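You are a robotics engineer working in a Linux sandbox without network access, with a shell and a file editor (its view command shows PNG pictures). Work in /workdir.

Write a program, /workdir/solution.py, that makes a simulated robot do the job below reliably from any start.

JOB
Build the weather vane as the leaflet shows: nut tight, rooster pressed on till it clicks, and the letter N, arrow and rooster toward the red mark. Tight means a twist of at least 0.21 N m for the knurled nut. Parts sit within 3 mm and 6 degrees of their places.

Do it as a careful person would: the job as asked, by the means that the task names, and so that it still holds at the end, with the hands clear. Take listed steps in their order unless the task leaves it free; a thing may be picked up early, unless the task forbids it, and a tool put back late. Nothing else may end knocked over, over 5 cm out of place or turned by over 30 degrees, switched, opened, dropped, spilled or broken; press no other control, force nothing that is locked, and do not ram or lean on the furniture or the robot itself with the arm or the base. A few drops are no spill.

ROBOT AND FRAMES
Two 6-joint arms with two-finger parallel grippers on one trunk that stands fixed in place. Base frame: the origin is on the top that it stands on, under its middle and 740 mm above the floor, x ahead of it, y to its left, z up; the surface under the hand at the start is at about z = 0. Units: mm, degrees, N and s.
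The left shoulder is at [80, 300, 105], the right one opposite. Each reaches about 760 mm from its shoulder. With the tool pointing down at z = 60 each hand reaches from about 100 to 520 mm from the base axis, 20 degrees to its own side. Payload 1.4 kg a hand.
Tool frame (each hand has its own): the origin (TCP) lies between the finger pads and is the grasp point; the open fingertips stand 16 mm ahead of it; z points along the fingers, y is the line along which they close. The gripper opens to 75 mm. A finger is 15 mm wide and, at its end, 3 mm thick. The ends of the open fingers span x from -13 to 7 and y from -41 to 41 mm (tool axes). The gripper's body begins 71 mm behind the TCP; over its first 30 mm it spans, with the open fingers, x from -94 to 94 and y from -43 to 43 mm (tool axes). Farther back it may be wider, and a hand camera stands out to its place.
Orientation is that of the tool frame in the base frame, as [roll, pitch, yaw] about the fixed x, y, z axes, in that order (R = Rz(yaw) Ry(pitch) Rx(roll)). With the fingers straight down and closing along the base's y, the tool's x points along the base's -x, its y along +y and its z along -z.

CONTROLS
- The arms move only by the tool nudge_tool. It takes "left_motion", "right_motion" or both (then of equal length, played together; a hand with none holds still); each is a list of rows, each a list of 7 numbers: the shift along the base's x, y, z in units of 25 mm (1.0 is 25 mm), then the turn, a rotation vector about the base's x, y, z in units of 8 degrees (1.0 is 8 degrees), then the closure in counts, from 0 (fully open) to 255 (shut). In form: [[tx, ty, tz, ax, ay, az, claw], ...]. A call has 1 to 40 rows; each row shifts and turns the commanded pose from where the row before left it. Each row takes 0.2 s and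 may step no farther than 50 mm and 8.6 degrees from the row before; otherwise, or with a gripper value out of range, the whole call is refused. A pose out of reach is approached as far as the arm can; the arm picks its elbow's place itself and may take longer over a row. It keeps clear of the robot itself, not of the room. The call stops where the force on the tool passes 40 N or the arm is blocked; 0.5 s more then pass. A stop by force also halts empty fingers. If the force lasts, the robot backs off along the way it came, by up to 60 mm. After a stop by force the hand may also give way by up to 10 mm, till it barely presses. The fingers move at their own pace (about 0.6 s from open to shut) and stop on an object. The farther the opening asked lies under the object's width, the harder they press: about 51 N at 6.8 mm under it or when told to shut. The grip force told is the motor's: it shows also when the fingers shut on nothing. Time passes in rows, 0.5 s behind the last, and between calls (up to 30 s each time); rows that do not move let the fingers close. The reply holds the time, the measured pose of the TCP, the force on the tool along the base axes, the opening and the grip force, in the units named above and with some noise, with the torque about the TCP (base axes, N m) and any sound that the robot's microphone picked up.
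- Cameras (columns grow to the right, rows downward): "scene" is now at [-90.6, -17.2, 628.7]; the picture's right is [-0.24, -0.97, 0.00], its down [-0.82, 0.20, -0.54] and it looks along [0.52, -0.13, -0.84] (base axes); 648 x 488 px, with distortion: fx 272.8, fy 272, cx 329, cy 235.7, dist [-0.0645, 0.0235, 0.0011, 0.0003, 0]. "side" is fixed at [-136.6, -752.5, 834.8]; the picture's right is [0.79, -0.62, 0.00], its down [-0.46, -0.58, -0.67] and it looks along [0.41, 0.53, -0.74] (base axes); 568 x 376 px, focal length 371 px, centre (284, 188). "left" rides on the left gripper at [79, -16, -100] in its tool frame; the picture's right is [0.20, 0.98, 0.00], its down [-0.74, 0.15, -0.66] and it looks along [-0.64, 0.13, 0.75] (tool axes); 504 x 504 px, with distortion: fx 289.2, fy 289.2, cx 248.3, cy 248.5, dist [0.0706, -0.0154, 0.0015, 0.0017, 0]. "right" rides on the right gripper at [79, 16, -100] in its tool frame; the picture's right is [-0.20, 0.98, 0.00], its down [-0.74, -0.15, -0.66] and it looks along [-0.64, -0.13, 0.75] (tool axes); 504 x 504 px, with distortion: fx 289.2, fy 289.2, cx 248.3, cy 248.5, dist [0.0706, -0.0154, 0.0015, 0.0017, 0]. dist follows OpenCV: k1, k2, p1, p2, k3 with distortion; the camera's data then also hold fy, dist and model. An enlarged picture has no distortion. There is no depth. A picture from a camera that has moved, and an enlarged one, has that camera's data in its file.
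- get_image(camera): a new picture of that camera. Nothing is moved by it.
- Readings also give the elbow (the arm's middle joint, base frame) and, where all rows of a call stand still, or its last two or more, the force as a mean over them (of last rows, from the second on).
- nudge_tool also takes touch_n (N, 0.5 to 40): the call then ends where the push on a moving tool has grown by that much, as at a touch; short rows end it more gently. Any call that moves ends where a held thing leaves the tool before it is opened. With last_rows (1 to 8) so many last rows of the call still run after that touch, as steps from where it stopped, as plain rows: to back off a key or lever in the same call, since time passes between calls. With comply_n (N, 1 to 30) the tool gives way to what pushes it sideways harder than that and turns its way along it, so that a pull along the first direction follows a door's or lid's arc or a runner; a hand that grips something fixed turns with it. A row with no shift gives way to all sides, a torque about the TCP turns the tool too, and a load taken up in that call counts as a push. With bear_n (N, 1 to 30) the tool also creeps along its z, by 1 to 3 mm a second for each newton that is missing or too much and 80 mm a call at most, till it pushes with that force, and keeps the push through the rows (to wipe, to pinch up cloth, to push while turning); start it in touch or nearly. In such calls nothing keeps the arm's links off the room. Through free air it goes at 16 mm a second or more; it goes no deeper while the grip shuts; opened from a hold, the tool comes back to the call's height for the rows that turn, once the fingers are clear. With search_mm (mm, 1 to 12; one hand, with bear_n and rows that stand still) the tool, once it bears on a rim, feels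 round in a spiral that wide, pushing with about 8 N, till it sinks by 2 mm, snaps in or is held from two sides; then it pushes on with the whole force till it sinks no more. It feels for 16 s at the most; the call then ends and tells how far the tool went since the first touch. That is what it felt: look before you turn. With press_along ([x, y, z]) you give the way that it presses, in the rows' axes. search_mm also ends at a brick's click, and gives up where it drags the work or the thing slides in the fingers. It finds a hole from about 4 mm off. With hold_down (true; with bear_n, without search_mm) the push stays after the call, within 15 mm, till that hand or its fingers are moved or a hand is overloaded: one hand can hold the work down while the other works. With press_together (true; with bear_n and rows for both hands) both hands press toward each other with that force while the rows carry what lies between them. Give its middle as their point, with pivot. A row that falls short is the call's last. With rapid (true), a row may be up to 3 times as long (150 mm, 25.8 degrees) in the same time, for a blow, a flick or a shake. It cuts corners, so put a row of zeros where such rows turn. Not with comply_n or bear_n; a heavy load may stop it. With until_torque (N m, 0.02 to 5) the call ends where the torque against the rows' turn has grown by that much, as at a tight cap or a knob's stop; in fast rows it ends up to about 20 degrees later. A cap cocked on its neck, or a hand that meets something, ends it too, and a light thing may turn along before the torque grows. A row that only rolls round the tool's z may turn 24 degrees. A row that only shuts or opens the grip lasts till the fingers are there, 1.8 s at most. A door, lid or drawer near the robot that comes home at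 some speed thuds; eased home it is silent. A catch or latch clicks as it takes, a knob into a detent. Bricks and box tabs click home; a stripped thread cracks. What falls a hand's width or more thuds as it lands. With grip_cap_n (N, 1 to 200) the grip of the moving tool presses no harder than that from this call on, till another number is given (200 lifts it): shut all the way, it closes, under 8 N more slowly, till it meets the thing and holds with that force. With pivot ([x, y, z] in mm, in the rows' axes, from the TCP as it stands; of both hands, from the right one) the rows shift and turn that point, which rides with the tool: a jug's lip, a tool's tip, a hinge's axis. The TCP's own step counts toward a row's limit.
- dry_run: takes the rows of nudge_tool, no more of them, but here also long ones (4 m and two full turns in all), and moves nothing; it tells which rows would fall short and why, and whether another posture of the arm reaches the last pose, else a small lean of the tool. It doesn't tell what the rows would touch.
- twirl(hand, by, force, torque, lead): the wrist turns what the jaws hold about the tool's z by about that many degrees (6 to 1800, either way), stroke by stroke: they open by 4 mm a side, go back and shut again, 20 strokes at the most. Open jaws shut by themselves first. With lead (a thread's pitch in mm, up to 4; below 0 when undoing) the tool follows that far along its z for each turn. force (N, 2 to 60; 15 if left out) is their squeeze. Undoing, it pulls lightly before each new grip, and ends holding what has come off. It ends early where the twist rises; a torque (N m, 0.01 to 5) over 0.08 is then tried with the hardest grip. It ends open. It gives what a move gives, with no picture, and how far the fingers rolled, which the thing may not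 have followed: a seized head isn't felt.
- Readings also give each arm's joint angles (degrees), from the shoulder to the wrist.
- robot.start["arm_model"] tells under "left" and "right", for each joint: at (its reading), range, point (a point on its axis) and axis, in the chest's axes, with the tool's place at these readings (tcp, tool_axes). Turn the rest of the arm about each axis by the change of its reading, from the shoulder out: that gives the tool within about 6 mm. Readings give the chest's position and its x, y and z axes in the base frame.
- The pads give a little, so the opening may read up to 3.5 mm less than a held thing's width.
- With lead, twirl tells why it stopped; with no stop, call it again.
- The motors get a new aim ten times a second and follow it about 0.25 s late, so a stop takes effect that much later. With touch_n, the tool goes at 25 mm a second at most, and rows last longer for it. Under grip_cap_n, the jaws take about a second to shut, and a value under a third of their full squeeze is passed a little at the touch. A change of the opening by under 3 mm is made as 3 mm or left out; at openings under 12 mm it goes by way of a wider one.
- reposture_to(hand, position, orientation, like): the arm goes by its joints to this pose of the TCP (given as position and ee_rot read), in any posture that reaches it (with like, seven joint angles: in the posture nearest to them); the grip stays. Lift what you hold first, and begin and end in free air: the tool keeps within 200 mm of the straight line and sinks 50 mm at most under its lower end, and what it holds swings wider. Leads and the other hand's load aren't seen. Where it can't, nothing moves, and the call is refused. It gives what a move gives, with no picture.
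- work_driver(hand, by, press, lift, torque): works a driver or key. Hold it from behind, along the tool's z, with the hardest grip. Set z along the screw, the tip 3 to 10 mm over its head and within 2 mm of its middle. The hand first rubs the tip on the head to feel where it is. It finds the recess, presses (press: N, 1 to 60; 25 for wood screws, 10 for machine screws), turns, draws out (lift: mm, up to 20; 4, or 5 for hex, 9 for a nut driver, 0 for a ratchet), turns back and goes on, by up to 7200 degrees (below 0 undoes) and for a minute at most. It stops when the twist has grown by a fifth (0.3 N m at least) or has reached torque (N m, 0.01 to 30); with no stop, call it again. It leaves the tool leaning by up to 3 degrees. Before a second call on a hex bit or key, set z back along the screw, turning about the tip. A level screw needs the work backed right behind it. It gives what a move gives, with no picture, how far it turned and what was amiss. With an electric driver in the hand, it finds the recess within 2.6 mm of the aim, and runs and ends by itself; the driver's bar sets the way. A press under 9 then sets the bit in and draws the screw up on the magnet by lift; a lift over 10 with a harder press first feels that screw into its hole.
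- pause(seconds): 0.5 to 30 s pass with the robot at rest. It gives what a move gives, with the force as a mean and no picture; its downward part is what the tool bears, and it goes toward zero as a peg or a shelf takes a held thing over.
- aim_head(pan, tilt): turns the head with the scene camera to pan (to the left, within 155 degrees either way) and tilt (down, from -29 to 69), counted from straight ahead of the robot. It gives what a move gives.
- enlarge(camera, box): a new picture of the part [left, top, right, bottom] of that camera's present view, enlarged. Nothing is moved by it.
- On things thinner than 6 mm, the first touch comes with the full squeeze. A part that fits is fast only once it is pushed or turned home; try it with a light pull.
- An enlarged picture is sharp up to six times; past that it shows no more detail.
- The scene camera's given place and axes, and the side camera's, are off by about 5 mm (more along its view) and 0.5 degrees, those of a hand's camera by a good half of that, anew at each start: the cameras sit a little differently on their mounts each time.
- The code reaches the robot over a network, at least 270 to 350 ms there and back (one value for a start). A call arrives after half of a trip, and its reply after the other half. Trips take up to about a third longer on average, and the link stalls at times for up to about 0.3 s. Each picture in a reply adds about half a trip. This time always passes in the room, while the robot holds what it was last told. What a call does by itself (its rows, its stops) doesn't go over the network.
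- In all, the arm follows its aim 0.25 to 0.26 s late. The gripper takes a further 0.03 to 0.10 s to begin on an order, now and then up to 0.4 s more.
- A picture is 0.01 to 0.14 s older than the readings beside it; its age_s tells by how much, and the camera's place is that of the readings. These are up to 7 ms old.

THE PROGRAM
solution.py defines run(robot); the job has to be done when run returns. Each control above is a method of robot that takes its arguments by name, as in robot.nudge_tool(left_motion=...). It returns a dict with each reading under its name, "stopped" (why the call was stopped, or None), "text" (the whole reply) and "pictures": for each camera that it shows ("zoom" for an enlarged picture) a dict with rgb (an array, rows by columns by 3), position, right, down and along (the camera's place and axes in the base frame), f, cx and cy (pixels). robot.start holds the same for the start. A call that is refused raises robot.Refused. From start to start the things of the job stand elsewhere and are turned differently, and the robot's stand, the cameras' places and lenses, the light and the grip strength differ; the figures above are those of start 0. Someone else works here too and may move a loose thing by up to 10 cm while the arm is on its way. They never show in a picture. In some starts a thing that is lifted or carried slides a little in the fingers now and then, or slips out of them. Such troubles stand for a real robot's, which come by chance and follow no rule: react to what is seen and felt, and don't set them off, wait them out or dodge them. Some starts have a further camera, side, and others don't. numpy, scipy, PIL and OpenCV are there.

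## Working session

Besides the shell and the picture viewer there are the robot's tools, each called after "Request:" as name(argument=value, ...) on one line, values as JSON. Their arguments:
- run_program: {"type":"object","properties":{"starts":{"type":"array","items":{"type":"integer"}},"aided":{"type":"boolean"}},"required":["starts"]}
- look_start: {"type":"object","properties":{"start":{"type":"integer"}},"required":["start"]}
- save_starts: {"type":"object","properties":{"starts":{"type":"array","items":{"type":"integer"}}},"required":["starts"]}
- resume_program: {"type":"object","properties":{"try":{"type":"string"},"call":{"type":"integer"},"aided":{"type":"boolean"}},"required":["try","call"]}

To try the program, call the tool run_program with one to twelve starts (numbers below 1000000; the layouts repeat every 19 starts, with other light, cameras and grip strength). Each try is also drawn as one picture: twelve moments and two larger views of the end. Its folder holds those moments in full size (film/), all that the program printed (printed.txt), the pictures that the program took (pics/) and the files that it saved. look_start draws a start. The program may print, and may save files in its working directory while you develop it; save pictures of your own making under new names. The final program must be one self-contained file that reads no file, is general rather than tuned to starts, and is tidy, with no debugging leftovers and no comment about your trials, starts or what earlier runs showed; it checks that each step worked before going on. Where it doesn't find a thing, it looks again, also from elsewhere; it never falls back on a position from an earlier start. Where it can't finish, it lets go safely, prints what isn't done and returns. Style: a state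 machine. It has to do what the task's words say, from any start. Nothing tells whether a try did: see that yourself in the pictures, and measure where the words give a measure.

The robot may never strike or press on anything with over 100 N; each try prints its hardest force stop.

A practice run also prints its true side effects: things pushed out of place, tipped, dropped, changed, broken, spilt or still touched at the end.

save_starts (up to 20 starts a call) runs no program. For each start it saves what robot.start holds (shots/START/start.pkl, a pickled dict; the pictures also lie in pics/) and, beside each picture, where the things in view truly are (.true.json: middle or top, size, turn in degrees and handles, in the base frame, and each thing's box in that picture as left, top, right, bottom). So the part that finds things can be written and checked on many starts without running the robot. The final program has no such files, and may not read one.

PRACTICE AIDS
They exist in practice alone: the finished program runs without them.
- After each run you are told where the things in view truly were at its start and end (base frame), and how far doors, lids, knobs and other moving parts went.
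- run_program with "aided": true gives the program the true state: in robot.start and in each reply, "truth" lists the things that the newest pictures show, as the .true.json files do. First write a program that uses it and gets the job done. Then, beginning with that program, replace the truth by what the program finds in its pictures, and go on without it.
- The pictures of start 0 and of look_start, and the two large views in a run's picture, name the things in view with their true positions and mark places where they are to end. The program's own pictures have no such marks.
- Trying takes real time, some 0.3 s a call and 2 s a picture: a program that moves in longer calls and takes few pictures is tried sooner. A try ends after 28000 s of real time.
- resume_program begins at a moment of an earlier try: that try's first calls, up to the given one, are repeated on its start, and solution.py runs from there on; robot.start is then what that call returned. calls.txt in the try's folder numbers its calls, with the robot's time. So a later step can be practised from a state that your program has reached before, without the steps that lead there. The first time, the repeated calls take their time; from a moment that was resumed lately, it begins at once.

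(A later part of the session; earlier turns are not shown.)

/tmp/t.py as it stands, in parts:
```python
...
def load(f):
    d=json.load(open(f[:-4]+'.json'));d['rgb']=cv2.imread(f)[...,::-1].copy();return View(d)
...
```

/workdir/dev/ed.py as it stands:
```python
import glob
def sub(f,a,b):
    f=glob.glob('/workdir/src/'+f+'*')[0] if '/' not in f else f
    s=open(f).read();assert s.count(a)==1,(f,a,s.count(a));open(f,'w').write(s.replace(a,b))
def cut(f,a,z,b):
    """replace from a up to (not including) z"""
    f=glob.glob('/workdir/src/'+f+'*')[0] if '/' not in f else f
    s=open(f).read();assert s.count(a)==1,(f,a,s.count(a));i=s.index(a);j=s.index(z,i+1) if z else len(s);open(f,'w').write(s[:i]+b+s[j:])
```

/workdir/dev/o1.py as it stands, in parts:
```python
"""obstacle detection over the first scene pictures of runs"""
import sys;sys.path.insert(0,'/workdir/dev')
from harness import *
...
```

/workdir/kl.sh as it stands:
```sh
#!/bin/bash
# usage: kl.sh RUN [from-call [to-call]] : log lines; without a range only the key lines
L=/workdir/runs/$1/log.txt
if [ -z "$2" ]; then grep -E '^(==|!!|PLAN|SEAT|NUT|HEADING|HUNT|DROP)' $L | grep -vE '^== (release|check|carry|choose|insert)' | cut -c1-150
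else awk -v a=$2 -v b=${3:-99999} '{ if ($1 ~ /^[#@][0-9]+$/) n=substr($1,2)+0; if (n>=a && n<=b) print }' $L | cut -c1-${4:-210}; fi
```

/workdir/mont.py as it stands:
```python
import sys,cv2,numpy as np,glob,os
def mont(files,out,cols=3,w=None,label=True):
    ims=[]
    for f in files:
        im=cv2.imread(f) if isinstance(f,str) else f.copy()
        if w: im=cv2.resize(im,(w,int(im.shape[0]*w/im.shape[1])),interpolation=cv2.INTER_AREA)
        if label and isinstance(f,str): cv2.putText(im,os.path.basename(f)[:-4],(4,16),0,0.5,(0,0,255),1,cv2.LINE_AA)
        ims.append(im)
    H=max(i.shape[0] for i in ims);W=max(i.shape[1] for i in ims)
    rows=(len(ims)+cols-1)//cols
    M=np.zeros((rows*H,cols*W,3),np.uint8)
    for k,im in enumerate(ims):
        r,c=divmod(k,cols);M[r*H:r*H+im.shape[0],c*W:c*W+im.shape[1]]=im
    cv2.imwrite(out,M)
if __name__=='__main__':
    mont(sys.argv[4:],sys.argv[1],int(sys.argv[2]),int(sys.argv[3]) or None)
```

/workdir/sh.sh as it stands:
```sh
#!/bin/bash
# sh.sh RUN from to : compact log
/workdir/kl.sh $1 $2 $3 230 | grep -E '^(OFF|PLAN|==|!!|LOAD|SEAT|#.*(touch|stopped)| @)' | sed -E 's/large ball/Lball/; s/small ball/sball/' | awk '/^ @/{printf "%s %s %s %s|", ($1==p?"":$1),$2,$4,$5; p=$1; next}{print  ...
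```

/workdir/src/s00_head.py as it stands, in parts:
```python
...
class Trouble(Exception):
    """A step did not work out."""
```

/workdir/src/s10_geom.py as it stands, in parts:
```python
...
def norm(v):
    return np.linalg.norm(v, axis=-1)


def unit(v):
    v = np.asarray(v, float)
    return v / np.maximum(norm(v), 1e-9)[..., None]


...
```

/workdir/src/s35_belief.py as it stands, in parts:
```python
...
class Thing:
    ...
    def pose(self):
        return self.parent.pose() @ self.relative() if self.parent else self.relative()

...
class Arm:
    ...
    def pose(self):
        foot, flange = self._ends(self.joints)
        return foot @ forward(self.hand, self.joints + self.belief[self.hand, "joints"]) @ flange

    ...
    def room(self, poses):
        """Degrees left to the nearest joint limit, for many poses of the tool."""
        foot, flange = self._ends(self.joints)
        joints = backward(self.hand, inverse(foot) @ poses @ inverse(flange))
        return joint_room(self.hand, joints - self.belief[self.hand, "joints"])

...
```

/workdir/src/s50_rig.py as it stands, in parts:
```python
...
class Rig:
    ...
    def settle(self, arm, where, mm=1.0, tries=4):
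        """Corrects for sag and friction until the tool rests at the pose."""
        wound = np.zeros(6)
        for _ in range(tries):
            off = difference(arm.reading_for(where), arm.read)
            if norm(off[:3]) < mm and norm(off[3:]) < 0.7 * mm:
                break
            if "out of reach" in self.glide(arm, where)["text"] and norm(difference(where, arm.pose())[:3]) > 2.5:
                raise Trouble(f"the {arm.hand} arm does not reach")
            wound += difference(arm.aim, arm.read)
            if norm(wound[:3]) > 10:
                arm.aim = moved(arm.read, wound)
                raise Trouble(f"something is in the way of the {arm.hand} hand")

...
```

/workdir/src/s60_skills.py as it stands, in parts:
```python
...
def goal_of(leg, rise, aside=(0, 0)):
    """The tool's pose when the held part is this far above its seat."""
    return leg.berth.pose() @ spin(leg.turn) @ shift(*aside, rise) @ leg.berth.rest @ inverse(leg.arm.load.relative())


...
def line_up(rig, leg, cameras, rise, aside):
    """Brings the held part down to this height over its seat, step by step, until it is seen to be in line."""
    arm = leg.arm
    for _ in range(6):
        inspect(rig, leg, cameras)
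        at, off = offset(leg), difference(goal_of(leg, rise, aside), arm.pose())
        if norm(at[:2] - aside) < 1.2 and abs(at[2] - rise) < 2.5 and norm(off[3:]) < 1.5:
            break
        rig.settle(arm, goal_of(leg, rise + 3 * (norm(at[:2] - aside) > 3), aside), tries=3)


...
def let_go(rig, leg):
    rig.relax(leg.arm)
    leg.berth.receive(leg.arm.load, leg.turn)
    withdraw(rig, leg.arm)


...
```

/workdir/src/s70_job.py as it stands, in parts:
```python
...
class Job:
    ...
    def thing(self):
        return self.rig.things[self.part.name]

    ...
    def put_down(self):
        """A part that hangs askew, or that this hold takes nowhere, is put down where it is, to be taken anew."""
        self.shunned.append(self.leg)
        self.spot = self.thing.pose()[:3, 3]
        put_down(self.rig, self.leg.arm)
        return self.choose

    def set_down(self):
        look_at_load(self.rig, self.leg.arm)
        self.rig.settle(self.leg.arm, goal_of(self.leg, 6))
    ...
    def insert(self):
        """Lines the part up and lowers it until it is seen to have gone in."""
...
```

```bash
cd /workdir && cat src/s55_grips.py
```

```text
# ---------------------------------------------------------------- the leaflet's steps and how each part can be held

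ANY_TURN = range(0, 360, 15)
QUARTERS = (0, 90, 180, 270)
MAST_TIP = 176
SIDEWAYS = (82, 90, 104, 118, 132, -48, -62, -76, -90, -104)  # tilts for parts that lie on their side
STANDOFF = shift(z=-50)
HOVER = 12  # how far over its berth a part is brought
DETOUR, HAND_OVER = 2, 3  # the costs of setting a part down on its way, and of passing it from hand to hand


class Hold:
    """A grip on a part: the tool's pose in the part's frame, the part's width there, and how unwelcome the grip is.

    Only a firm hold will do for putting the part in its final place.
    """
    further = 0  # how far the fingertips are sent on before they shut, to be sure that they are down on the ground

    def __init__(self, name, tool, width, spare, cost, firm):
        self.name, self.tool, self.width, self.cost, self.firm = name, tool, width, cost, firm
        self.opening = min(width + spare, 75)

    def tightness(self):
        """The cost of how near the open hand comes to the part itself; it is infinite where they would touch."""
        points = as_balls(carry(inverse(self.tool), SHAPES[self.name].hull(4)), 0)
        hand, body = (gaps(balls, points).min() for balls in (hand_balls("right", self.opening), BODY_BALLS))
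        return max(1 - body / 22, 0) ** 2 if hand > 1.5 and body > 7 else np.inf

    @functools.lru_cache(None)
    def shortfall(self, height):
        """How far above its seat, at this height on the mast, the hand has to stop before its palm meets the tip."""
        balls = place_balls(self.tool[:3, 3] + height * UP, self.tool[:3, :3], BODY_BALLS)
        rises = np.arange(0, 200, 2)
        apart = SHAPES["mast"].solids[-1].distance(balls[:, :3] + rises[:, None, None] * UP) - balls[:, 3]
        return rises[np.argmax(apart.min(1) > 4)]


def holds(name, centres, yaws, tilts, aheads, width, spare=24, best=35, cost=0.0, firm=True, slant=0):
    """A family of holds; the first centre, the first depth and the best tilt are the most welcome."""
    return [Hold(name, pose(ry(slant), centre) @ tool_pose((0, 0, 0), yaw, tilt) @ shift(z=-ahead), width, spare,
                 cost + 0.1 * k + 0.15 * n + abs(abs(tilt) - best) / 80, firm)
            for k, centre in enumerate(centres) for yaw in yaws for tilt in tilts for n, ahead in enumerate(aheads)]


def heights(*zs, x=0.0):
    return [(x, 0, z) for z in zs]


def all_round(thickness, face, *spans):
    """Families of holds from any side for a flat part that has fallen: by its faces at a point, or across a span.

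    A span is a middle (x, z), a width and its slant from level; the fingertips stay just clear of what the part lies on.
    """
    yield [face], (0, 180), range(-165, 181, 15), (4, 12, 20), thickness, 14, 30, 2, False
    for (x, z, width, slant), tilt in itertools.product(spans, range(-165, 181, 15)):
        cosine, sine = np.abs(rz(tilt)[:2, 0])
        aheads = [15 + (clear - thickness / 2 + 6 * cosine) / sine for clear in (1.4, 2.6)] if sine > 0.7 else [10]
        yield [(x, 0, z)], (90, 270), [tilt], aheads, width, 12, 90, 2, True, slant


def end_to_end(height, ahead):
    """Families of holds on the two ends of a round part that lies on its side."""
    return [(heights(height / 2), [90], [0], [ahead], height, 18, 0, 3, False, 90)]


def resting(shape, rot):
    """A shape's pose when it lies on the table like this, with its middle over the origin."""
    points = shape.hull(2) @ rot.T
    return pose(rot, -np.r_[(points.min(0) + points.max(0))[:2] / 2, points[:, 2].min()])


class Part:
    """A step of the leaflet: the part goes to its seat on the host, which it first meets at the entry height above it.

    It looks the same at the given turns, and after a fall it lies tipped by one of the given angles. In its slot on the
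    holder it has so much play that the fingers may meet it at one of the skews, and turn it as they shut.
    The awkward holds are kept for when it has fallen.
    """

    def __init__(self, name, host, seat, entry, same, tipped, *families, awkward=(), skews=()):
        self.name, self.host, self.seat, self.entry, self.same, self.skews = name, host, seat, entry, same, skews
        self.holds, self.awkward = ([hold for family in some for hold in holds(name, *family)] for some in (families, awkward))
        for hold in self.awkward:
            hold.further = 4
        self.rests = [resting(SHAPES[name], rx(angle)) for angle in tipped]
        self.size = max(norm(carry(rest, SHAPES[name].hull())[:, :2]).max() for rest in self.rests)
        self.colour = int(SHAPES[name].sharp[0, 12])
        ends = [np.eye(4)] + [pose(rx(180), SHAPES[name].hull()[:, 2].max() * UP)] * SHAPES[name].round
        self.symmetries = np.array([end @ spin(turn) for end in ends for turn in same])


def on_mast(name, height, same, tipped, *families, awkward=()):
    return Part(name, "mast", shift(z=height), MAST_TIP - height, same, tipped, *families, awkward=awkward)


def on_cross(name, bearing, turn, edges, same=(0,)):
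    """A letter is held by its faces or by its edges, which lie at these two places along it."""
    return Part(name, "cross", spin(bearing) @ shift(85.2, 0, 18) @ spin(turn - bearing), 13, same, (90, -90),
                (heights(22, 16), (0, 180), range(-20, 72, 4), (4, 9), 6, 24, 30),
                (heights(17, x=np.mean(edges)), (90, 270), range(-20, 72, 4), (6, 10), np.ptp(edges), 15, 33, 0.3),
                awkward=all_round(6.2, (0, 0, 22), (0, 4, 29.8, 0), (0, -8.5, 10, 0), (np.mean(edges), 36, np.ptp(edges), 0),
                                  (14.5, 21.3, 42.3, 90), (-14.5, 21.3, 42.3, 90)))


TILTS = [*range(-30, 76, 4), *SIDEWAYS]
PARTS = {part.name: part for part in (
    Part("mast", "base", shift(z=55.5), 32, QUARTERS, [93.7],
         (heights(60, 45, 75, 90, 105), [0], range(24, 92, 4), (0, 10), 12, 28, 62),
         awkward=[(heights(50, 80, 110), [0], (*SIDEWAYS[1:], -118), (10, 13), 12, 18, 62, 1)]),
    on_mast("sleeve", 5, ANY_TURN, (0, 90), (heights(16), [0], TILTS, [5], 28), awkward=end_to_end(25, 8)),
    on_mast("large ball", 30, ANY_TURN, (0, 35, 55, 72, 90), (heights(25), [0], TILTS, [3], 56), awkward=end_to_end(50.2, 0)),
    on_mast("cross", 80, QUARTERS, (0, 180), (heights(18), [0], TILTS, [11], 24.8),
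            ([(45, 0, 4), (64, 0, 4)], (0, 180), (0, 20, 40, 140, 160, 180, 200), [11], 7.7, 24, 20, 1, False)),
    on_cross("S", 180, 0, (-14.9, 15)), on_cross("N", 0, 0, (-15, 15)),
    on_cross("W", 90, 90, (-20.2, 20.2), (0, 180)), on_cross("E", 270, 90, (-13.2, 14.8)),
    on_mast("small ball", 104, ANY_TURN, (0, 48, 70, 90), (heights(16), [0], TILTS, [5], 40), awkward=end_to_end(31.8, 2)),
    on_mast("nut", 142, ANY_TURN, (0, 90), (heights(9), [0], TILTS, [12], 30.7, 24, 30), awkward=end_to_end(14, 8)),
    on_mast("arrow", 150, (0,), (0, 90, -90), (heights(39), (90, 270), TILTS, [9], 21.8, 24, 40),
            (heights(22), (0, 180), TILTS, [6], 21.7, 24, 30, 0.3),
            ([(55, 0, 24), (-48, 0, 24)], (0, 180), range(-30, 50, 10), [6], 7.6, 24, 20, 1, False),
            awkward=all_round(7.6, (70, 0, 24), (40, 24, 7.6, 90), (-35, 24, 7.6, 90), (85, 24, 7.6, 90), (-95, 24, 37.8, 90))),
    Part("rooster", "arrow", shift(z=46), 12, (0,), (90, -90),
         (heights(40, 33, 47, 27), (0, 180), range(22, 80, 2), (4, 9, 14), 8, 24, 50),
         ([(23, 0, 70), (-27, 0, 72)], (0, 180), range(-20, 70, 10), [8], 8, 24, 30, 1, False),
         awkward=all_round(7.9, (0, 0, 40), (22.1, 64, 19.5, 12), (0, 39, 32, 90), (0, -7, 14, 0), (0, 3, 25.9, 0)),
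         skews=(-8, -4, 4, 8)))}


# ---------------------------------------------------------------- choosing arm, hold and way

class Berth:
    """Where a part can be put: a seat on a host (None is the table), met at the entry height, with its turns' costs.

    A part that is not to stand upright there has a rest. At a berth that is aloft, the other hand takes it over.
    """

    def __init__(self, host, seat, entry, turns, final=False, rest=np.eye(4), aloft=False):
        self.host, self.seat, self.entry, self.turns = host, seat, entry, turns
        self.final, self.rest, self.aloft = final, rest, aloft

    def pose(self):
        return self.host.pose() @ self.seat if self.host else self.seat

    def place(self, turn=0):
        """The pose of a part that has been put here."""
        return self.pose() @ spin(turn) @ self.rest

    def threaded(self):
        return self.host is not None and self.host.name == "mast"

    def mouth(self):
        """The height over the seat at which the host ends."""
        return self.entry if self.threaded() else 0

    def shortfall(self, hold):
        return hold.shortfall(self.seat[2, 3]) if self.threaded() else 0

    def deep_enough(self, hold):
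        """The height over the seat from which a part that is let go finds the rest of its way."""
        if self.threaded():
            return max(self.shortfall(hold) + 8, min(self.entry - 24, 45) * SHAPES[hold.name].round)
        return 0.5 * self.entry

    def receive(self, thing, turn):
        """The thing has been put here; a turn that makes no difference to it is left out."""
        seat = self.seat if self.host and turn in PARTS[thing.name].same else self.seat @ spin(turn)
        thing.put(self.host, seat @ self.rest, (0.5, 0.5, 0.7, 1.2, 1.2, 2.5) if self.host else ON_TABLE, self.entry)


class End:
    """One end of a carry for one arm: for each hold, the ways (lists of tool poses) by which that end can be served."""

    def __init__(self, arm, space, holds, turns, ways, costs, spare=None, least=3.5):
        self.space, self.holds, self.turns, self.spare, self.least, self.known = space, holds, list(turns), spare, least, {}
        self.joints, room = backward(arm.hand, ways), arm.room(ways).min(-1)
        twisted = np.square(self.joints[..., 4:] / 100).sum(-1).max(-1)
        self.costs = np.where(room > least, costs + 2 * np.maximum(1 - room / 18, 0) ** 2 + 0.5 * twisted, np.inf)
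        self.bounds = self.costs.min(1)

    def best(self, k):
        """The least cost for a hold, now with clearance, and the turn that has it."""
        if k not in self.known:
            hold, best = self.holds[k], (np.inf, None)
            for n in np.argsort(self.costs[k]):
                if self.costs[k, n] < best[0] - 0.05 and self.costs[k, n] + hold.tightness < best[0] - 0.05:
                    gap = hold.opening if self.spare is None else min(hold.width + self.spare, 75)
                    clear = self.space.clearance(self.joints[k, n], gap, 4).min()
                    cost = self.costs[k, n] + hold.tightness + 2 * max(1 - clear / 20, 0) ** 2
                    if clear > self.least and cost < best[0]:
                        best = cost, self.turns[n]
            self.known[k] = best
        return self.known[k]

    def varied(self, count=None):
        """The best among so many first holds as (cost, hold, turn), without those that are much like a better one."""
        kept = []
        for cost, k in sorted((self.best(k)[0] + hold.cost, k) for k, hold in enumerate(self.holds[:count])):
            if cost < np.inf and all(norm(difference(self.holds[k].tool, other.tool)) > 14 for _, other, _ in kept):
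                kept.append((cost, self.holds[k], self.best(k)[1]))
        return kept


def approach(grips):
    return [grips @ STANDOFF, grips @ shift(z=-22), grips]


def pick_end(arm, space, part, holds, where, entry, costs):
    """The turns of this end are sides: a frame in which the part looks the same, and a skew."""
    sides = list(itertools.product(part.symmetries, (0, *part.skews) if entry > 0 else [0]))
    frames = np.array([where @ symmetry @ spin(skew) for symmetry, skew in sides])
    grips = frames @ np.array([hold.tool for hold in holds])[:, None]
    ways = np.stack([*approach(grips), shift(z=entry + 10) @ grips], 2)
    return End(arm, space, holds, sides, ways, np.add(costs, [abs(skew) / 6 for _, skew in sides]))


def place_end(arm, space, holds, berth, least=3.5):
    goals = about(berth.pose(), berth.turns, berth.rest @ np.array([hold.tool for hold in holds])[:, None])
    shortfalls = np.array([[berth.shortfall(hold)] for hold in holds])
    low, high = goals.copy(), shift(z=berth.entry + 10) @ goals
    low[..., 2, 3] += shortfalls
    ways = np.stack([high, (low + high) / 2, low, low @ shift(z=-35)], 2)
    unfit = np.array([[np.inf if berth.final and not hold.firm else 0] for hold in holds])
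    return End(arm, space, holds, berth.turns, ways, shortfalls / 25 + unfit + list(berth.turns.values()), 12, least)


class Leg:
    """One carry: which arm takes the part, with which hold, from which side, to which berth and at which turn there."""

    def __init__(self, cost=np.inf, arm=None, hold=None, side=None, berth=None, turn=0):
        self.cost, self.arm, self.hold, self.side, self.berth, self.turn = cost, arm, hold, side, berth, turn


def price(leg):
    return leg.cost


def best_leg(picks, places, berth, limit=np.inf):
    """The cheapest carry between two ends, each given for both arms; its cost is infinite if none is under the limit."""
    best = Leg()
    options = [(pick.bounds[k] + places[arm].bounds[k] + hold.cost, arm.hand, k, arm, hold)
               for arm, pick in picks.items() for k, hold in enumerate(pick.holds)]
    for bound, _, k, arm, hold in sorted(options):
        if bound >= min(best.cost, limit):
            break
        first, side = picks[arm].best(k)
        if first + places[arm].bounds[k] + hold.cost < min(best.cost, limit):
            second, turn = places[arm].best(k)
            if first + second + hold.cost < min(best.cost, limit):
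                best = Leg(first + second + hold.cost, arm, hold, side, berth, turn)
    return best


def table_places(rig, thing, rest):
    """Clear places for a part with this rest on the table, the best first."""
    solids, points = rig.solids(thing) + STAND, carry(rest, thing.shape.hull(15))
    same = PARTS[thing.name].same if lean(rest) < 1 else (0,)
    found = []
    for spot, turn in itertools.product(grid(range(220, 580, 50), range(-500, 501, 50), 0), range(0, 360 // len(same), 30)):
        seat = pose(rz(turn), spot)
        if (clear := min(solid.distance(carry(seat, points)).min() for solid in solids)) > 25:
            cost = norm(spot - rig.things["base"].pose()[:3, 3] / 2 - (150, 0, 0)) / 8 - min(clear, 70)
            found.append((cost, Berth(None, seat, 0, dict.fromkeys(same, 0), rest=rest)))
    return [berth for _, berth in sorted(found, key=lambda entry: entry[0])[:80]]


def resting_places(rig, part):
    """Berths at which a part can be stood up, to be taken again in another way."""
    holder = rig.things["holder"]
    if part.name in LETTER_OUTLINES:
        return [Berth(holder, SLOTS["mast"] @ spin(turn), 13, {0: 0}) for turn in ANY_TURN]
    if part.name in SLOTS:
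        return [Berth(holder, SLOTS[part.name], part.entry, {turn: 0}) for turn in (0, 180)]
    return table_places(rig, rig.things[part.name], np.eye(4))


def lying_places(rig, part):
    for rest in part.rests:
        if abs(lean(rest) - 90) < 5:
            yield from table_places(rig, rig.things[part.name], rest)


@functools.lru_cache
def meeting_poses(hand):
    """Poses at which a hand may hold a part out to the other hand."""
    options = grid((190, 260, 330, 400), (-110, -40, 30), (150, 220, 290), (20, 50, 80, 110), (15, 40, 65), (0, -45, 45, -90, 90))
    return np.array([tool_pose((x, y * SIDE[hand], z), yaw * SIDE[hand], tilt) @ spin(roll)
                     for x, y, z, yaw, tilt, roll in options])


def meeting(giver, taker, given, taken, solids):
    """The cost and the part's pose of the best place where the two hands can hold it like this at the same time."""
    tools = meeting_poses(giver.hand)
    places = tools @ inverse(given.tool)
    grips = np.stack(approach(places @ taken.tool), 1)
    room = np.minimum(giver.room(tools), taker.room(grips).min(1))
    costs = np.where(room > 8, 2 * np.maximum(1 - room / 35, 0) ** 2 + 0.3 * (1 - places[:, 2, 2]), np.inf)
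    load = as_balls(carry(inverse(given.tool), SHAPES[given.name].hull(10)), 3)
    space = Space(giver.hand, given.opening, solids, load=load, floor=LOW_THINGS)
    for k in np.argsort(costs)[:min(np.isfinite(costs).sum(), 120)]:
        joints = backward(giver.hand, np.array(approach(tools[k])))
        if space.clearance(joints).min() > 25:
            other = Space(taker.hand, taken.opening, solids, joints[2:], other_gap=given.width)
            if other.clearance(backward(taker.hand, grips[k])).min() > 9:
                return costs[k], places[k]
    return np.inf, None


def hands_apart(given, taken):
    """The distance between two hands that hold the same part, the second one with its fingers open."""
    first, second = (place_balls(hold.tool[:3, 3], hold.tool[:3, :3], hand_balls("right", gap))
                     for hold, gap in ((given, given.width), (taken, taken.opening)))
    return gaps(first, second).min()


def best_hand_over(rig, picks, places, solids, limit=np.inf):
    """The cheapest carry to a place in the air from which the other hand brings the part to the second end."""
    best = Leg()
    for giver, pick in picks.items():
        taker, usual = rig.other(giver), len(PARTS[pick.holds[0].name].holds)
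        pairs = [(first + second + HAND_OVER, given, side, taken) for (first, given, side), (second, taken, _)
                 in itertools.product(pick.varied(), places[taker].varied(usual)) if hands_apart(given, taken) > 13]
        for cost, given, side, taken in sorted(pairs, key=lambda pair: pair[0])[:40]:
            more, where = meeting(giver, taker, given, taken, solids) if cost + 0.5 < limit else (np.inf, None)
            if cost + more < limit:
                berth = Berth(None, shift(*where[:3, 3] - HOVER * UP), 0, {0: 0}, rest=pose(where[:3, :3]), aloft=True)
                best, limit = Leg(cost + more, giver, given, side, berth), cost + more
    return best


class Way:
    """Plans how a part gets from where it is to a berth; holds like those of the shunned legs are avoided."""

    def __init__(self, rig, part, shunned):
        self.rig, self.part, self.shunned, thing = rig, part, shunned, rig.things[part.name]
        fallen = thing.parent is None and (lean(thing.pose()) > 10 or part.name in SLOTS)
        self.holds = part.holds + part.awkward if fallen else part.holds
        if isinstance(giver := thing.parent, Arm):
            taker = rig.other(giver)
            beside = Space(taker.hand, 75, self.solids(), [giver.true_joints()], other_gap=giver.gap)
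            self.source = self.picks(self.holds, thing.pose(), -10, {taker: beside})
        else:
            self.source = self.picks(self.holds, thing.pose(), thing.entry, self.spaces())

    def solids(self):
        return self.rig.solids(self.rig.things[self.part.name])

    def spaces(self):
        return {arm: Space(arm.hand, 75, self.solids()) for arm in self.rig.arms.values()}

    def picks(self, holds, where, entry, spaces):
        def dislike(arm, hold):
            return 2 * sum(leg.arm is arm and norm(difference(leg.hold.tool, hold.tool)) < 14 for leg in self.shunned)

        return {arm: pick_end(arm, space, self.part, holds, where, entry, [[dislike(arm, hold)] for hold in holds])
                for arm, space in spaces.items()}

    def places(self, berth):
        return {arm: place_end(arm, space, self.holds, berth) for arm, space in self.spaces().items()}

    def first_leg(self, goal, limit=np.inf):
        """A carry straight to the goal or, where that is much easier, to a rest or the other hand; it costs the whole way."""
        target = self.places(goal)
        best, least = best_leg(self.source, target, goal, limit), min(end.bounds.min() for end in target.values())
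        if least == np.inf:
            return best
        for berth in resting_places(self.rig, self.part):
            if (spare := min(best.cost - 0.1, limit) - DETOUR) < least + 0.5:
                break
            if (first := best_leg(self.source, self.places(berth), berth, spare - least)).arm:
                onward = self.picks(self.part.holds, berth.place(), berth.entry, self.spaces())
                first.cost += DETOUR + best_leg(onward, target, goal, spare - first.cost).cost
                best = min(best, first, key=price)
        if min(best.cost, limit) > least + HAND_OVER + 1.5:
            best = min(best, best_hand_over(self.rig, self.source, target, self.solids(), min(best.cost, limit)), key=price)
        return best

    def legs(self, goal):
        """The first leg to the goal; then those by which the part is at least stood up, or laid in the open."""
        yield self.first_leg(goal)
        if not any(end.varied() for end in self.source.values()):
            return
        berths = resting_places(self.rig, self.part)
        yield from (best_leg(self.source, self.places(berth), berth) for berth in berths)
        for berth in berths[:12:3] + berths[1:2]:
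            yield best_hand_over(self.rig, self.source, self.places(berth), self.solids())
        yield from (best_leg(self.source, self.places(berth), berth) for berth in lying_places(self.rig, self.part))

    def next_leg(self, goal):
        return next((leg for leg in self.legs(goal) if leg.arm), None)


def openness(solids, spots):
    """How wide a cone over each of these spots is free for a hand; 1 is open ground."""
    rises = np.array([25, 55, 100, 140])
    return np.min([solid.distance(spots[:, None] + rises[:, None] * UP) / rises for solid in solids], (0, 2)).clip(max=1)


def shoves(rig, thing):
    """Pushes that take a part toward open ground, drawn at random: cost, the tool's first pose, its gap, and the shift."""
    points, solids = carry(thing.pose(), thing.shape.hull(3)), rig.solids(thing) + STAND
    middle, lengths = np.r_[points.mean(0)[:2], 0], np.arange(0, 121, 10)
    for frame in (pose(rz(bearing), middle) for bearing in range(0, 360, 10)):
        shifts, local = lengths[:, None] * frame[:3, 0], carry(inverse(frame), points)
        clear = np.min([solid.distance(points + shifts[:, None] + 2 * UP) for solid in solids], (0, 2))
        spots = middle + shifts + points[:, 2].min() * UP
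        gains = openness(solids, spots) + lengths / 1500 - shoulder_distance(spots).clip(450) / 500
        useful = np.flatnonzero(np.cumprod(clear > min(clear[0] - 1, 0)) * (gains > gains[0] + 0.04))
        lane = local[np.abs(local[:, 1]) < 9]
        rear = lane[lane[:, 0] < lane[:, 0].min() + 8].min(0) * (1, 0, 1)
        for k in rig.random.choice(useful, 500) if len(useful) else ():
            yaw, sway = rig.random.uniform(0, 360), rig.random.normal(size=3) * (18, 18, 0)
            tool, gap = pose(from_rotvec(sway)) @ tool_pose((0, 0, 0), yaw), 16 if abs(wrap(yaw, 180)) < 25 else 0
            tips = carry(tool, grid((-8, 5.5), (-gap / 2 - 3, gap / 2 + 3), 15.5))
            at = rear + (-6, 0, rig.random.uniform(1.5, 3.5)) - (tips[:, 0].max(), tips[:, 1].mean(), tips[:, 2].min())
            yield norm(sway) / 300 - gap / 100 + gains[0] - gains[k], frame @ shift(*at) @ tool, gap, shifts[k]


def plan_shove(rig, thing):
    """A leg that puts the fingertips behind a part, and the shift by which they push it, if there is any."""
    spaces = {arm: Space(arm.hand, 75, rig.solids(thing)) for arm in rig.arms.values()}
    for (_, tool, gap, push), arm in itertools.product(sorted(shoves(rig, thing), key=lambda shove: shove[0]), spaces):
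        way = np.array(approach(tool) + [shift(*push * share) @ tool for share in (0.25, 0.5, 0.75, 1)])
        if arm.room(way).min() > 5 and spaces[arm].clearance(backward(arm.hand, way), gap, 4).min() > 4:
            hold = Hold(thing.name, inverse(thing.pose()) @ tool, gap, 0, 0, False)
            if hold.tightness < np.inf:
                return Leg(0, arm, hold, (np.eye(4), 0)), push


def plan_placing(rig, leg, berths):
    """The leg once more, for the hold as it has turned out, to the first of the berths that is in reach, if any is."""
    arm, hold = leg.arm, copy.copy(leg.hold)
    hold.tool = inverse(arm.load.relative())
    space = Space(arm.hand, 75, rig.solids(arm.load))
    for berth in berths:
        cost, turn = place_end(arm, space, [hold], berth, -1).best(0)
        if turn is not None:
            return Leg(cost, arm, hold, None, berth, turn)
```

```bash
cd /workdir && cat > /tmp/e.py <<'EOF'
import sys; sys.path.insert(0,'/workdir/dev')
from ed import *
sub('s50', '''            if norm(wound[:3]) > 10:
                arm.aim''', '''            if norm(wound[:3]) > 10 or dot(arm.force, unit(off[:3])) < -15:
                arm.aim''')
sub('s60', '''        rig.settle(arm, goal_of(leg, rise + 3 * (norm(at[:2] - aside) > 3), aside), tries=3)''',
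'''        if arm.room(goal := goal_of(leg, rise + 3 * (norm(at[:2] - aside) > 3), aside)) < -5:
            raise Trouble(f"the {arm.hand} arm cannot hold the {arm.load.name} in line")
        rig.settle(arm, goal, tries=3)''')
sub('s70', '''        self.spot = self.thing.pose()[:3, 3]
        let_go(self.rig, self.leg)
        return self.check

    def check(self):
''', '''        self.spot, self.home = self.thing.pose()[:3, 3], self.check
        let_go(self.rig, self.leg)
        return self.check

    def check(self):
        self.home = self.choose
''')
EOF
python3 /tmp/e.py; grep -n "settle(" src/*.py; ./sh.sh 047_start129 78 92 | cut -c1-250; grep -n "^#8[2-7] " runs/047_start129/log.txt | cut -c1-260
```

```text
src/s50_rig.py:78:    def settle(self, arm, where, mm=1.0, tries=4):
src/s50_rig.py:187:            self.unsettle(thing, times)
src/s50_rig.py:192:    def unsettle(self, thing, times=1):
src/s60_skills.py:52:    rig.settle(arm, thing.pose() @ tool, 1.4)
src/s60_skills.py:66:        rig.unsettle(parent)
src/s60_skills.py:201:        rig.settle(arm, goal, tries=3)
src/s60_skills.py:210:        rig.unsettle(leg.berth.host)
src/s65_turn.py:51:        self.rig.unsettle(self.mast)
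src/s65_turn.py:87:        self.rig.settle(self.arm, self.arc(self.first)[0], 1)
src/s65_turn.py:108:            rig.settle(self.arm, self.arc(self.angle())[0])
src/s65_turn.py:210:        rig.settle(arm, before @ tools[1], 1)
src/s65_turn.py:214:        rig.unsettle(arrow.parent)
src/s70_job.py:166:        self.rig.settle(self.leg.arm, goal_of(self.leg, 6))
@78 base 0.71 n454| base 0.81 n459| mast 0.80 n445| mast 0.80 n449|
SEAT mast [ 0.38 0.02 -0.84 0.15 0.99 -1.72] mast -1.7
== choose mast call 78 t128 real195
== choose sleeve call 78 t128 real195
== pick sleeve call 78 t128 real195
PLAN sleeve right tilt 38 w 28 cost 5.2 turn 135 skew 0 -> mast final [391. -1. 60.]
@82 base 0.81 n102| sleeve 0.96 n189|@84 base 0.86 n85| sleeve 0.97 n189|
#86 t175.0 r n3 d[ 2. 10.4 -7.2 1.2 -0.8 1.8] c78 -> p[339.1, 94.1, 36.8] F[-4.1, -6.8, 10.8] M[-0.14, -0.2, -0.15] gap51.9/0 stops so far: 1, the hardest at 42 N | stopped in row 3 (right hand): the force on the tool passed its l
!! TROUBLE pick sleeve call 86 Trouble('the right arm stopped: stopped in row 3 (right hand): the force on the tool passed its limit at 42 N (the readings are from after the stop); the commanded pose is now the measured one')
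== recover sleeve call 86 t175 real320
== choose sleeve call 88 t177 real322
== pick sleeve call 88 t177 real323
PLAN sleeve right tilt 22 w 28 cost 5.9 turn 45 skew 0 -> None rest [ 220. -100. 0.]
@91 base 0.88 n57| sleeve 0.97 n199|
118:#83 t170.9 r n15 d[ 25.6 125.8 -73.9 0.7 -0.3 -2. ] c78 -> p[337.6, 85.5, 45.6] F[-1.1, -2.5, -0.2] M[0.0, 0.01, -0.01] gap51.9/0 
121:#85 t173.5 r n5 d[ 3.4 17.2 -19.3 0.2 0.4 2.1] c78 -> p[338.8, 94.3, 35.0] F[-8.7, -14.2, 23.3] M[-0.22, -0.51, -0.3] gap51.6/0 
122:#86 t175.0 r n3 d[ 2. 10.4 -7.2 1.2 -0.8 1.8] c78 -> p[339.1, 94.1, 36.8] F[-4.1, -6.8, 10.8] M[-0.14, -0.2, -0.15] gap51.9/0 stops so far: 1, the hardest at 42 N | stopped in row 3 (right hand): the force on the tool passed its limit at 42 N (the readings
125:#87 t176.1 r n1 d[0. 0. 0. 0. 0. 0.] c78 -> p[339.1, 94.1, 36.8] F[-4.46, -6.93, 10.63] M[-0.12, -0.26, -0.17] gap51.9/0 stops so far: 1, the hardest at 42 N
```

```bash
cd /workdir && ./sh.sh 047_start130 310 385 | cut -c1-240
```

```text
== carry W call 310 t584 real1063
@311 W 0.68 n222| W 0.85 n150|
LOAD True [-3.04 -1.96 -0.31 2.08 8.12 -5.61]
PLAN W right tilt 52 w 6 cost 1.5 turn 0 skew None -> cross final [470. -0. 152.]
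@314 mast 0.76 n125|
== insert W call 315 t600 real1092
@316 cross 0.83 n188| W 0.64 n338| W 0.74 n310|@317 mast 0.68 n128|
OFF W [ 0.19 0.01 27.26 -1.91 -8.35 1.12] grip [ 1.93 0.9 -0.28 0.74 -8.27 -1.82]
@320 cross 0.83 n190| W 0.76 n340| W 0.77 n309|@321 mast 0.86 n119| cross 0.12 n53| cross 0.18 n76| W 0.83 n91|
OFF W [-0.28 1.68 18.06 -0.24 0.16 -1.27] grip [ 2.09 1.2 -0.94 1.87 -8.17 -1.04]
@325 cross 0.81 n189| W 0.62 n348| W 0.68 n337|@326 mast 0.86 n111|@328 mast 0.57 n127| cross 0.79 n481| cross 0.82 n484| N 0.72 n316| W 0.62 n338| W 0.64 n340|@329 mast 0.85 n151|
!! TROUBLE insert W call 330 Trouble('the W is not to be seen')
== recover W call 330 t610 real1131
== carry W call 333 t620 real1138
LOAD True [-1.59 -1.68 -0.82 0.45 0.12 -6.05]
PLAN W right tilt 44 w 6 cost 0.4 turn 0 skew None -> cross final [470. 0. 153.]
@338 mast 0.86 n93| cross 0.96 n24|
== insert W call 339 t635 real1167
@340 cross 0.85 n240| W 0.66 n355| W 0.80 n343|@341 mast 0.86 n94| cross 0.16 n35| cross 0.22 n37|
OFF W [-0.93 1.31 25.76 -1.05 -0.08 1.61] grip [ 1.02 0.45 -0.1 -0.59 0.21 -1.8 ]
@345 cross 0.86 n243| W 0.68 n347| W 0.75 n336|@346 mast 0.85 n118| cross 0.19 n34| cross 0.53 n45| W 0.77 n92| W 0.73 n211|
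OFF W [ 0.36 1.7 18.53 1.72 -0. 0.11] grip [ 0.64 0.36 -0.35 -1.81 -0.11 -0.56]
@350 cross 0.86 n245| W 0.54 n358| W 0.62 n354|@351 mast 0.70 n122| cross 0.76 n44| cross 0.76 n44|@353 mast 0.64 n113| cross 0.79 n520| cross 0.80 n519| N 0.74 n322| W 0.52 n361| W 0.60 n347|@354 mast 0.86 n154| cross 0.96 n41|@3
!! TROUBLE insert W call 355 Trouble('the W is not to be seen')
== recover W call 355 t646 real1208
== carry W call 358 t657 real1216
LOAD True [-1.79 -0.86 -1.09 1.29 0.06 -4.25]
PLAN W right tilt 44 w 6 cost 0.3 turn 0 skew None -> holder rest [341. 201. 43.]
@363 holder 0.94 n206| W 0.74 n265| W 0.75 n269|
== insert W call 364 t675 real1256
@365 holder 0.96 n148| W 0.70 n320| W 0.72 n322|@366 holder 0.93 n204| W 0.72 n263| W 0.75 n268|
OFF W [-1.57 -0.03 28.17 -0.21 0.01 1.22] grip [ 0.07 -0.61 -0.9 -0.69 0.07 -1.17]
@370 holder 0.79 n201| holder 0.78 n201| W 0.69 n324| W 0.71 n329|@371 holder 0.92 n217| E 1.00 n35| W 0.71 n263| W 0.73 n265|
OFF W [-0.58 -1.41 14.65 -0.39 0.18 0.16] grip [-0.13 -0.6 -0.53 -0.77 0.19 -1.39]
@375 holder 0.88 n195| W 0.70 n315| W 0.75 n317|@376 holder 0.91 n217| W 0.72 n263| W 0.76 n268|
OFF W [ 1.22 1.8 19.06 0.18 -0.02 0.02] grip [-0.14 -0.59 -0.5 -0.8 0.19 -1.48]
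@380 holder 0.92 n181| W 0.72 n315| W 0.74 n316|@381 holder 0.92 n214| W 0.72 n262| W 0.75 n265|
OFF W [ 0.77 0.8 21.58 0.05 -0.22 0.17] grip [-0.13 -0.57 -0.54 -0.82 0.15 -1.54]
@385 holder 0.79 n200| holder 0.79 n202| W 0.69 n335| W 0.70 n339|
```

```bash
cd /workdir && ls runs/047_start130/ov | sed -n '/03[2-7][0-9]/p' | tr '\n' ' '; python3 mont.py v/a.png 3 500 runs/047_start130/ov/0325.jpg runs/047_start130/ov/0328.jpg runs/047_start130/ov/0345.jpg runs/047_start130/ov/0350.jpg runs/047_start130/ov/0353.jpg runs/047_start130/ov/0366.jpg; cat src/s30_vision.py
```

```text
0320.jpg 0321.jpg 0325.jpg 0326.jpg 0328.jpg 0329.jpg 0330.jpg 0334.jpg 0338.jpg 0340.jpg 0341.jpg 0345.jpg 0346.jpg 0350.jpg 0351.jpg 0353.jpg 0354.jpg 0355.jpg 0359.jpg 0363.jpg 0365.jpg 0366.jpg 0370.jpg 0371.jpg 0375.jpg 0376.jpg # ---------------------------------------------------------------- matching shapes to pictures

class View:
    """One picture, free of distortion, with the camera's pose as the robot gives it."""

    def __init__(self, picture):
        self.given = pose(np.array([picture[axis] for axis in ("right", "down", "along")]).T, picture["position"])
        left, _, right = np.linalg.svd(self.given[:3, :3])
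        self.given[:3, :3] = left @ right
        self.focal = np.array([picture["f"], picture.get("fy", picture["f"])])
        self.centre = np.array([picture["cx"], picture["cy"]]) - 0.5
        self.rgb = np.ascontiguousarray(picture["rgb"])
        self.size = np.array(self.rgb.shape[1::-1])
        self.valid = np.ones(self.rgb.shape[:2], np.uint8)
        if "dist" in picture:
            matrix = np.r_[np.c_[np.diag(self.focal), self.centre], [(0, 0, 1)]]
            maps = cv2.initUndistortRectifyMap(matrix, np.array(picture["dist"], float), None, matrix,
                                               tuple(self.size), cv2.CV_32FC1)
            self.rgb = cv2.remap(self.rgb, *maps, cv2.INTER_CUBIC, borderMode=cv2.BORDER_REPLICATE)
            self.valid = cv2.erode(cv2.remap(self.valid, *maps, cv2.INTER_NEAREST), np.ones((7, 7), np.uint8))
        self._slopes = {}

    def slopes(self, blur):
        """Gradients along columns and rows of the three colours, on a scale that favours dark tones."""
        if blur not in self._slopes:
            tone = cv2.GaussianBlur(np.log(self.rgb.astype(np.float32) + 40), (0, 0), blur)
            self._slopes[blur] = [cv2.Sobel(tone, -1, *axis, ksize=3, scale=blur / 8) for axis in ((1, 0), (0, 1))]
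        return self._slopes[blur]

    def responses(self, stride):
        """For twelve directions, how much each pixel (of every stride) looks like an edge across that direction."""
        if ("responses", stride) not in self._slopes:
            gx, gy = (slope[::stride, ::stride] for slope in self.slopes(1.0 if stride == 1 else 0.75 * stride))
            xx, xy, yy = dot(gx, gx), dot(gx, gy), dot(gy, gy)
            maps = []
            for c, s in rz(np.arange(12) * 15)[:, :2, 0].astype(np.float32):
                across = np.maximum(c * c * xx + 2 * c * s * xy + s * s * yy, 0)
                response = np.maximum(np.sqrt(across) - 1.5 * np.sqrt(np.maximum(xx + yy - across, 0)), 0)
                maps.append(response / (response + 0.06))
            self._slopes["responses", stride] = maps
        return self._slopes["responses", stride]

    def project(self, points):
        """Pixels of points given in the camera's frame."""
        return points[..., :2] / points[..., 2:] * self.focal + self.centre

    def ray(self, pixels):
        return np.concatenate([(pixels - self.centre) / self.focal, np.ones(np.shape(pixels)[:-1] + (1,))], -1)

    def shows(self, pixels, border=3):
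        inside = ((pixels > border) & (pixels < self.size - 1 - border)).all(-1)
        x, y = np.moveaxis(np.where(inside[..., None], pixels, 0).astype(int), -1, 0)
        return inside & (self.valid[y, x] > 0)


def sample(image, pixels):
    pixels = pixels.astype(np.float32)
    return cv2.remap(image, pixels[..., 0], pixels[..., 1], cv2.INTER_LINEAR)


class Edges:
    """The edges of one shape that a view should show; poses and faces are given in the camera's frame."""

    def __init__(self, view, shape, where, faces, most=500):
        self.view = view
        points, normals, colours, outer = shape.outline_from(inverse(where)[:3, 3])
        seen = carry(where, points)
        keep = np.flatnonzero(seen[:, 2] > 20)
        keep = keep[view.shows(view.project(seen[keep]))]
        if len(keep) > 2 * most:
            keep = np.random.default_rng(0).choice(keep, 2 * most, replace=False)
        keep = keep[~hidden(seen[keep], carry(where, shape.faces))][:most if len(keep) == 2 * most else None]
        count = len(keep)
        keep = keep[~hidden(seen[keep], faces)]
        self.unhidden = len(keep) / max(count, 1)
        self.points, self.colours, self.outer = points[keep], colours[keep], outer[keep]
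        self.pixels = view.project(seen[keep])
        self.normals = unit((normals[keep] @ where[:3, :3].T)[:, :2] / view.focal)
        self.scale = view.focal[0] / np.median(seen[keep, 2]) if len(keep) else 1.0  # pixels to the mm
        self.dark = self.outer & (self.colours == BLACK)

    def search(self, reach):
        """Finds, along each edge point's normal, where the picture has edges of that direction."""
        blur = 1.0 if reach < 9 else 1.5
        steps = np.arange(-np.ceil(reach) - 1, np.ceil(reach) + 2)
        line = self.pixels[:, None] + self.normals[:, None] * steps[:, None]
        tangent = self.normals[:, None, ::-1] * (1, -1)
        gx, gy = (sum(sample(slope, line + k * tangent) for k in (-1.5, 0, 1.5)) / 3 for slope in self.view.slopes(blur))
        nx, ny = self.normals.T[:, :, None, None]
        rise = gx * nx + gy * ny
        across, along = norm(rise), norm(gx * ny - gy * nx)
        before, here, after = across[:, :-2], across[:, 1:-1], across[:, 2:]
        peak = (here >= before) & (here > after) & (here > 2 * along[:, 1:-1])
        self.strength = peak * here ** 3 / (here ** 3 + 0.022 ** 3) * (0.5 + here / (here + 0.15))
        self.strength[self.dark[:, None] & (rise[:, 1:-1].sum(-1) < 0)] *= 0.3
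        self.offsets = steps[1:-1] + peak * 0.5 * (after - before) / np.maximum(2 * here - before - after, 1e-9)

    def pull(self, where, spread):
        """For the shape at this pose: each point's miss in pixels, its weight, and its slopes for a small motion."""
        seen = carry(where, self.points)
        at = dot(self.view.project(seen) - self.pixels, self.normals)
        misses = self.offsets - at[:, None]
        votes = self.strength * np.exp(-0.5 * (misses / spread) ** 2)
        total = votes.sum(1)
        lateral = self.normals * self.view.focal / seen[:, 2:]
        slope = np.c_[lateral, -dot(lateral, seen[:, :2]) / seen[:, 2]]
        return (dot(votes, misses) / (total + 1e-12), total / (total + 0.3),
                np.c_[slope, np.cross(seen - where[:3, 3], slope) * DEG])

    def support(self, where):
        """The share of edge points that have an edge of the picture right at them; inner edges count for less."""
        at = dot(self.view.project(carry(where, self.points)) - self.pixels, self.normals)
        close = np.abs(self.offsets - at[:, None]) < max(1.2, 0.4 * self.scale)
        return float(np.average((self.strength * close).max(1) > 0.25, weights=np.where(self.outer, 1, 0.3)))


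def best_shift(view, edges, reach):
    """The shift in pixels, up to reach, that lays the edges best on those of the picture, and its score."""
    if len(edges.pixels) < 10:
        return np.zeros(2), 0.0
    stride = int(np.clip(reach / 15, 1, 4))
    span = int(reach / stride) + 1
    bins = np.round(np.arctan2(edges.normals[:, 1], edges.normals[:, 0]) / DEG / 15).astype(int) % 12
    score = np.zeros((2 * span + 1, 2 * span + 1), np.float32)
    for k in np.unique(bins):
        response = np.pad(view.responses(stride)[k], span + 1)
        for x, y in np.round(edges.pixels[bins == k] / stride).astype(int) + 1:
            score += response[y:y + 2 * span + 1, x:x + 2 * span + 1]
    off = np.linspace(-1, 1, 2 * span + 1) ** 2
    score *= 1 - 0.1 * (off[:, None] + off)
    y, x = np.unravel_index(score.argmax(), score.shape)
    return (np.array([x, y]) - span) * float(stride), float(score.max()) / (len(edges.pixels) + 10)


def model_noise(where):
    """Covariance of the errors that remain when a shape fits a picture, for its pose in the camera's frame."""
    noise = np.diag(np.square([0.12, 0.12, 0.12, 0.15, 0.15, 0.15]))
    noise[:3, :3] += np.outer(where[:3, 3], where[:3, 3]) * 0.004 ** 2
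    return noise


class Match:
    """A shape laid on a picture's edges, given its expected pose in the camera's frame and that pose's covariance.

    The result is the pose, the share of edges found, and what the picture tells (information and pull) about it.
    """

    def __init__(self, view, shape, expected, covariance, faces, worth=25):
        self.view, self.shape, self.expected, self.covariance, self.faces = view, shape, expected, covariance, faces
        self.worth, self.prior = worth, np.linalg.inv(covariance)
        self.pose, self.found, self.count = expected, 0.0, 0
        self.information, self.pull = np.zeros((6, 6)), np.zeros(6)
        edges = Edges(view, shape, expected, faces)
        self.unhidden = edges.unhidden
        if len(edges.points) < 10:
            return
        results = [self.refine(*start) for start in self.starts(edges)]
        most = max(result[3] for result in results)
        best = max(results, key=lambda result: result[0] * min(result[3] / (0.85 * most + 1), 1))
        _, self.pose, self.found, self.count, self.information, self.pull = best

    def credit(self):
        """The share of edges found, less something for a pose that is far from the expected one."""
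        off = difference(self.pose, self.expected)
        return self.found - np.clip(0.006 * (off @ self.prior @ off - 16), 0, 0.25)

    def plain(self):
        """Whether so many edges fit so well that it cannot be chance."""
        return self.count > 100 and self.found > 0.68

    def distance(self, covariance):
        """By how many standard deviations what was seen differs from the expected pose, were this its covariance."""
        drive = self.pull + self.information @ difference(self.pose, self.expected)
        step = np.linalg.solve(self.information + np.linalg.inv(covariance), drive)
        free = np.linalg.solve(self.information + self.prior, drive)
        return float(np.sqrt(max(drive @ (free - step) + free @ self.prior @ free, 0)))

    def starts(self, edges):
        """Poses to begin from, each with the search distance that it needs."""
        arms = carry(self.expected, edges.points) - self.expected[:3, 3]
        middle = arms.mean(0)
        sight = unit(middle + self.expected[:3, 3])
        across = np.linalg.svd(sight[None])[2][1:]
        motion = np.c_[across, np.cross(middle, across) * DEG]
        spread = motion @ self.covariance @ motion.T
        gain = self.covariance @ motion.T @ np.linalg.inv(spread + 0.1 * np.eye(2))
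        rest = self.covariance - gain @ motion @ self.covariance
        depth = np.sqrt(sight @ rest[:3, :3] @ sight)
        size = np.percentile(norm(arms - middle), 90)
        values, axes = np.linalg.eigh(rest[3:, 3:])
        sway = 0 if self.shape.round and abs(axes[:, 2] @ self.expected[:3, 2]) > 0.9 else np.sqrt(values[2]) * DEG * size
        reach = 3 * np.sqrt(np.linalg.eigvalsh(spread)[1])
        zoom = depth * size / norm(self.expected[:3, 3])
        if max(reach, 3 * sway) < 2.5:
            return [(self.expected, 2.5)]
        count = int(min(2.5 * sway / max(2, size / 25), 12))
        trials = []
        for share in np.linspace(-2.5, 2.5, 2 * count + 1) if count else [0]:
            guess = moved(self.expected, rest[:, 3:] @ axes[:, 2] / np.sqrt(values[2]) * share)
            pixels, score = best_shift(self.view, Edges(self.view, self.shape, guess, self.faces, 200),
                                       min(max(reach, 2) * edges.scale, 200))
            pixel = self.view.project(middle + self.expected[:3, 3])
            step = (self.view.ray(pixel + pixels) - self.view.ray(pixel)) * (middle + self.expected[:3, 3])[2]
            trials.append((score * (1 - 0.01 * share ** 2), moved(guess, gain @ across @ step)))
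        trials.sort(key=lambda trial: -trial[0])
        reach = float(np.clip(2 + 2 * zoom + min(sway, 1.5), 2.5, 8))
        return [(where, reach) for _, where in trials[:2] + [(0, self.expected)]]

    def refine(self, where, reach):
        found, total, drive = 0.0, np.zeros((6, 6)), np.zeros(6)
        for reach in (reach, (reach + 1) / 2, 1.2):
            edges = Edges(self.view, self.shape, where, self.faces)
            if len(edges.points) < 10:
                return -1.0, where, 0.0, 0, total, drive
            pixels = float(np.clip(reach * edges.scale, 3, 40))
            edges.search(pixels)
            for share in (0.6, 0.45, 0.45, 0.3, 0.3, 0.2, 0.2):
                miss, weight, slope = edges.pull(where, max(pixels * share, 0.8))
                weight = weight * min(1, self.worth / (weight.sum() + 1e-9)) / np.hypot(0.4, 0.12 * edges.scale) ** 2
                total, drive = slope.T @ (slope * weight[:, None]), slope.T @ (weight * miss)
                # Blur and glare make a thing look stouter or slimmer all round, which says nothing about its distance.
                link, stout = slope.T @ (weight * edges.outer), weight @ edges.outer + np.hypot(0.4, 0.1 * edges.scale) ** -2
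                total, drive = total - np.outer(link, link) / stout, drive - link * ((weight * miss) @ edges.outer) / stout
                step = np.linalg.solve(total + self.prior, drive + self.prior @ difference(self.expected, where))
                where, drive = moved(where, step), drive - total @ step
            found = edges.support(where)
        off = difference(where, self.expected)
        return found - 0.003 * off @ self.prior @ off, where, found, len(edges.points), total, drive
```

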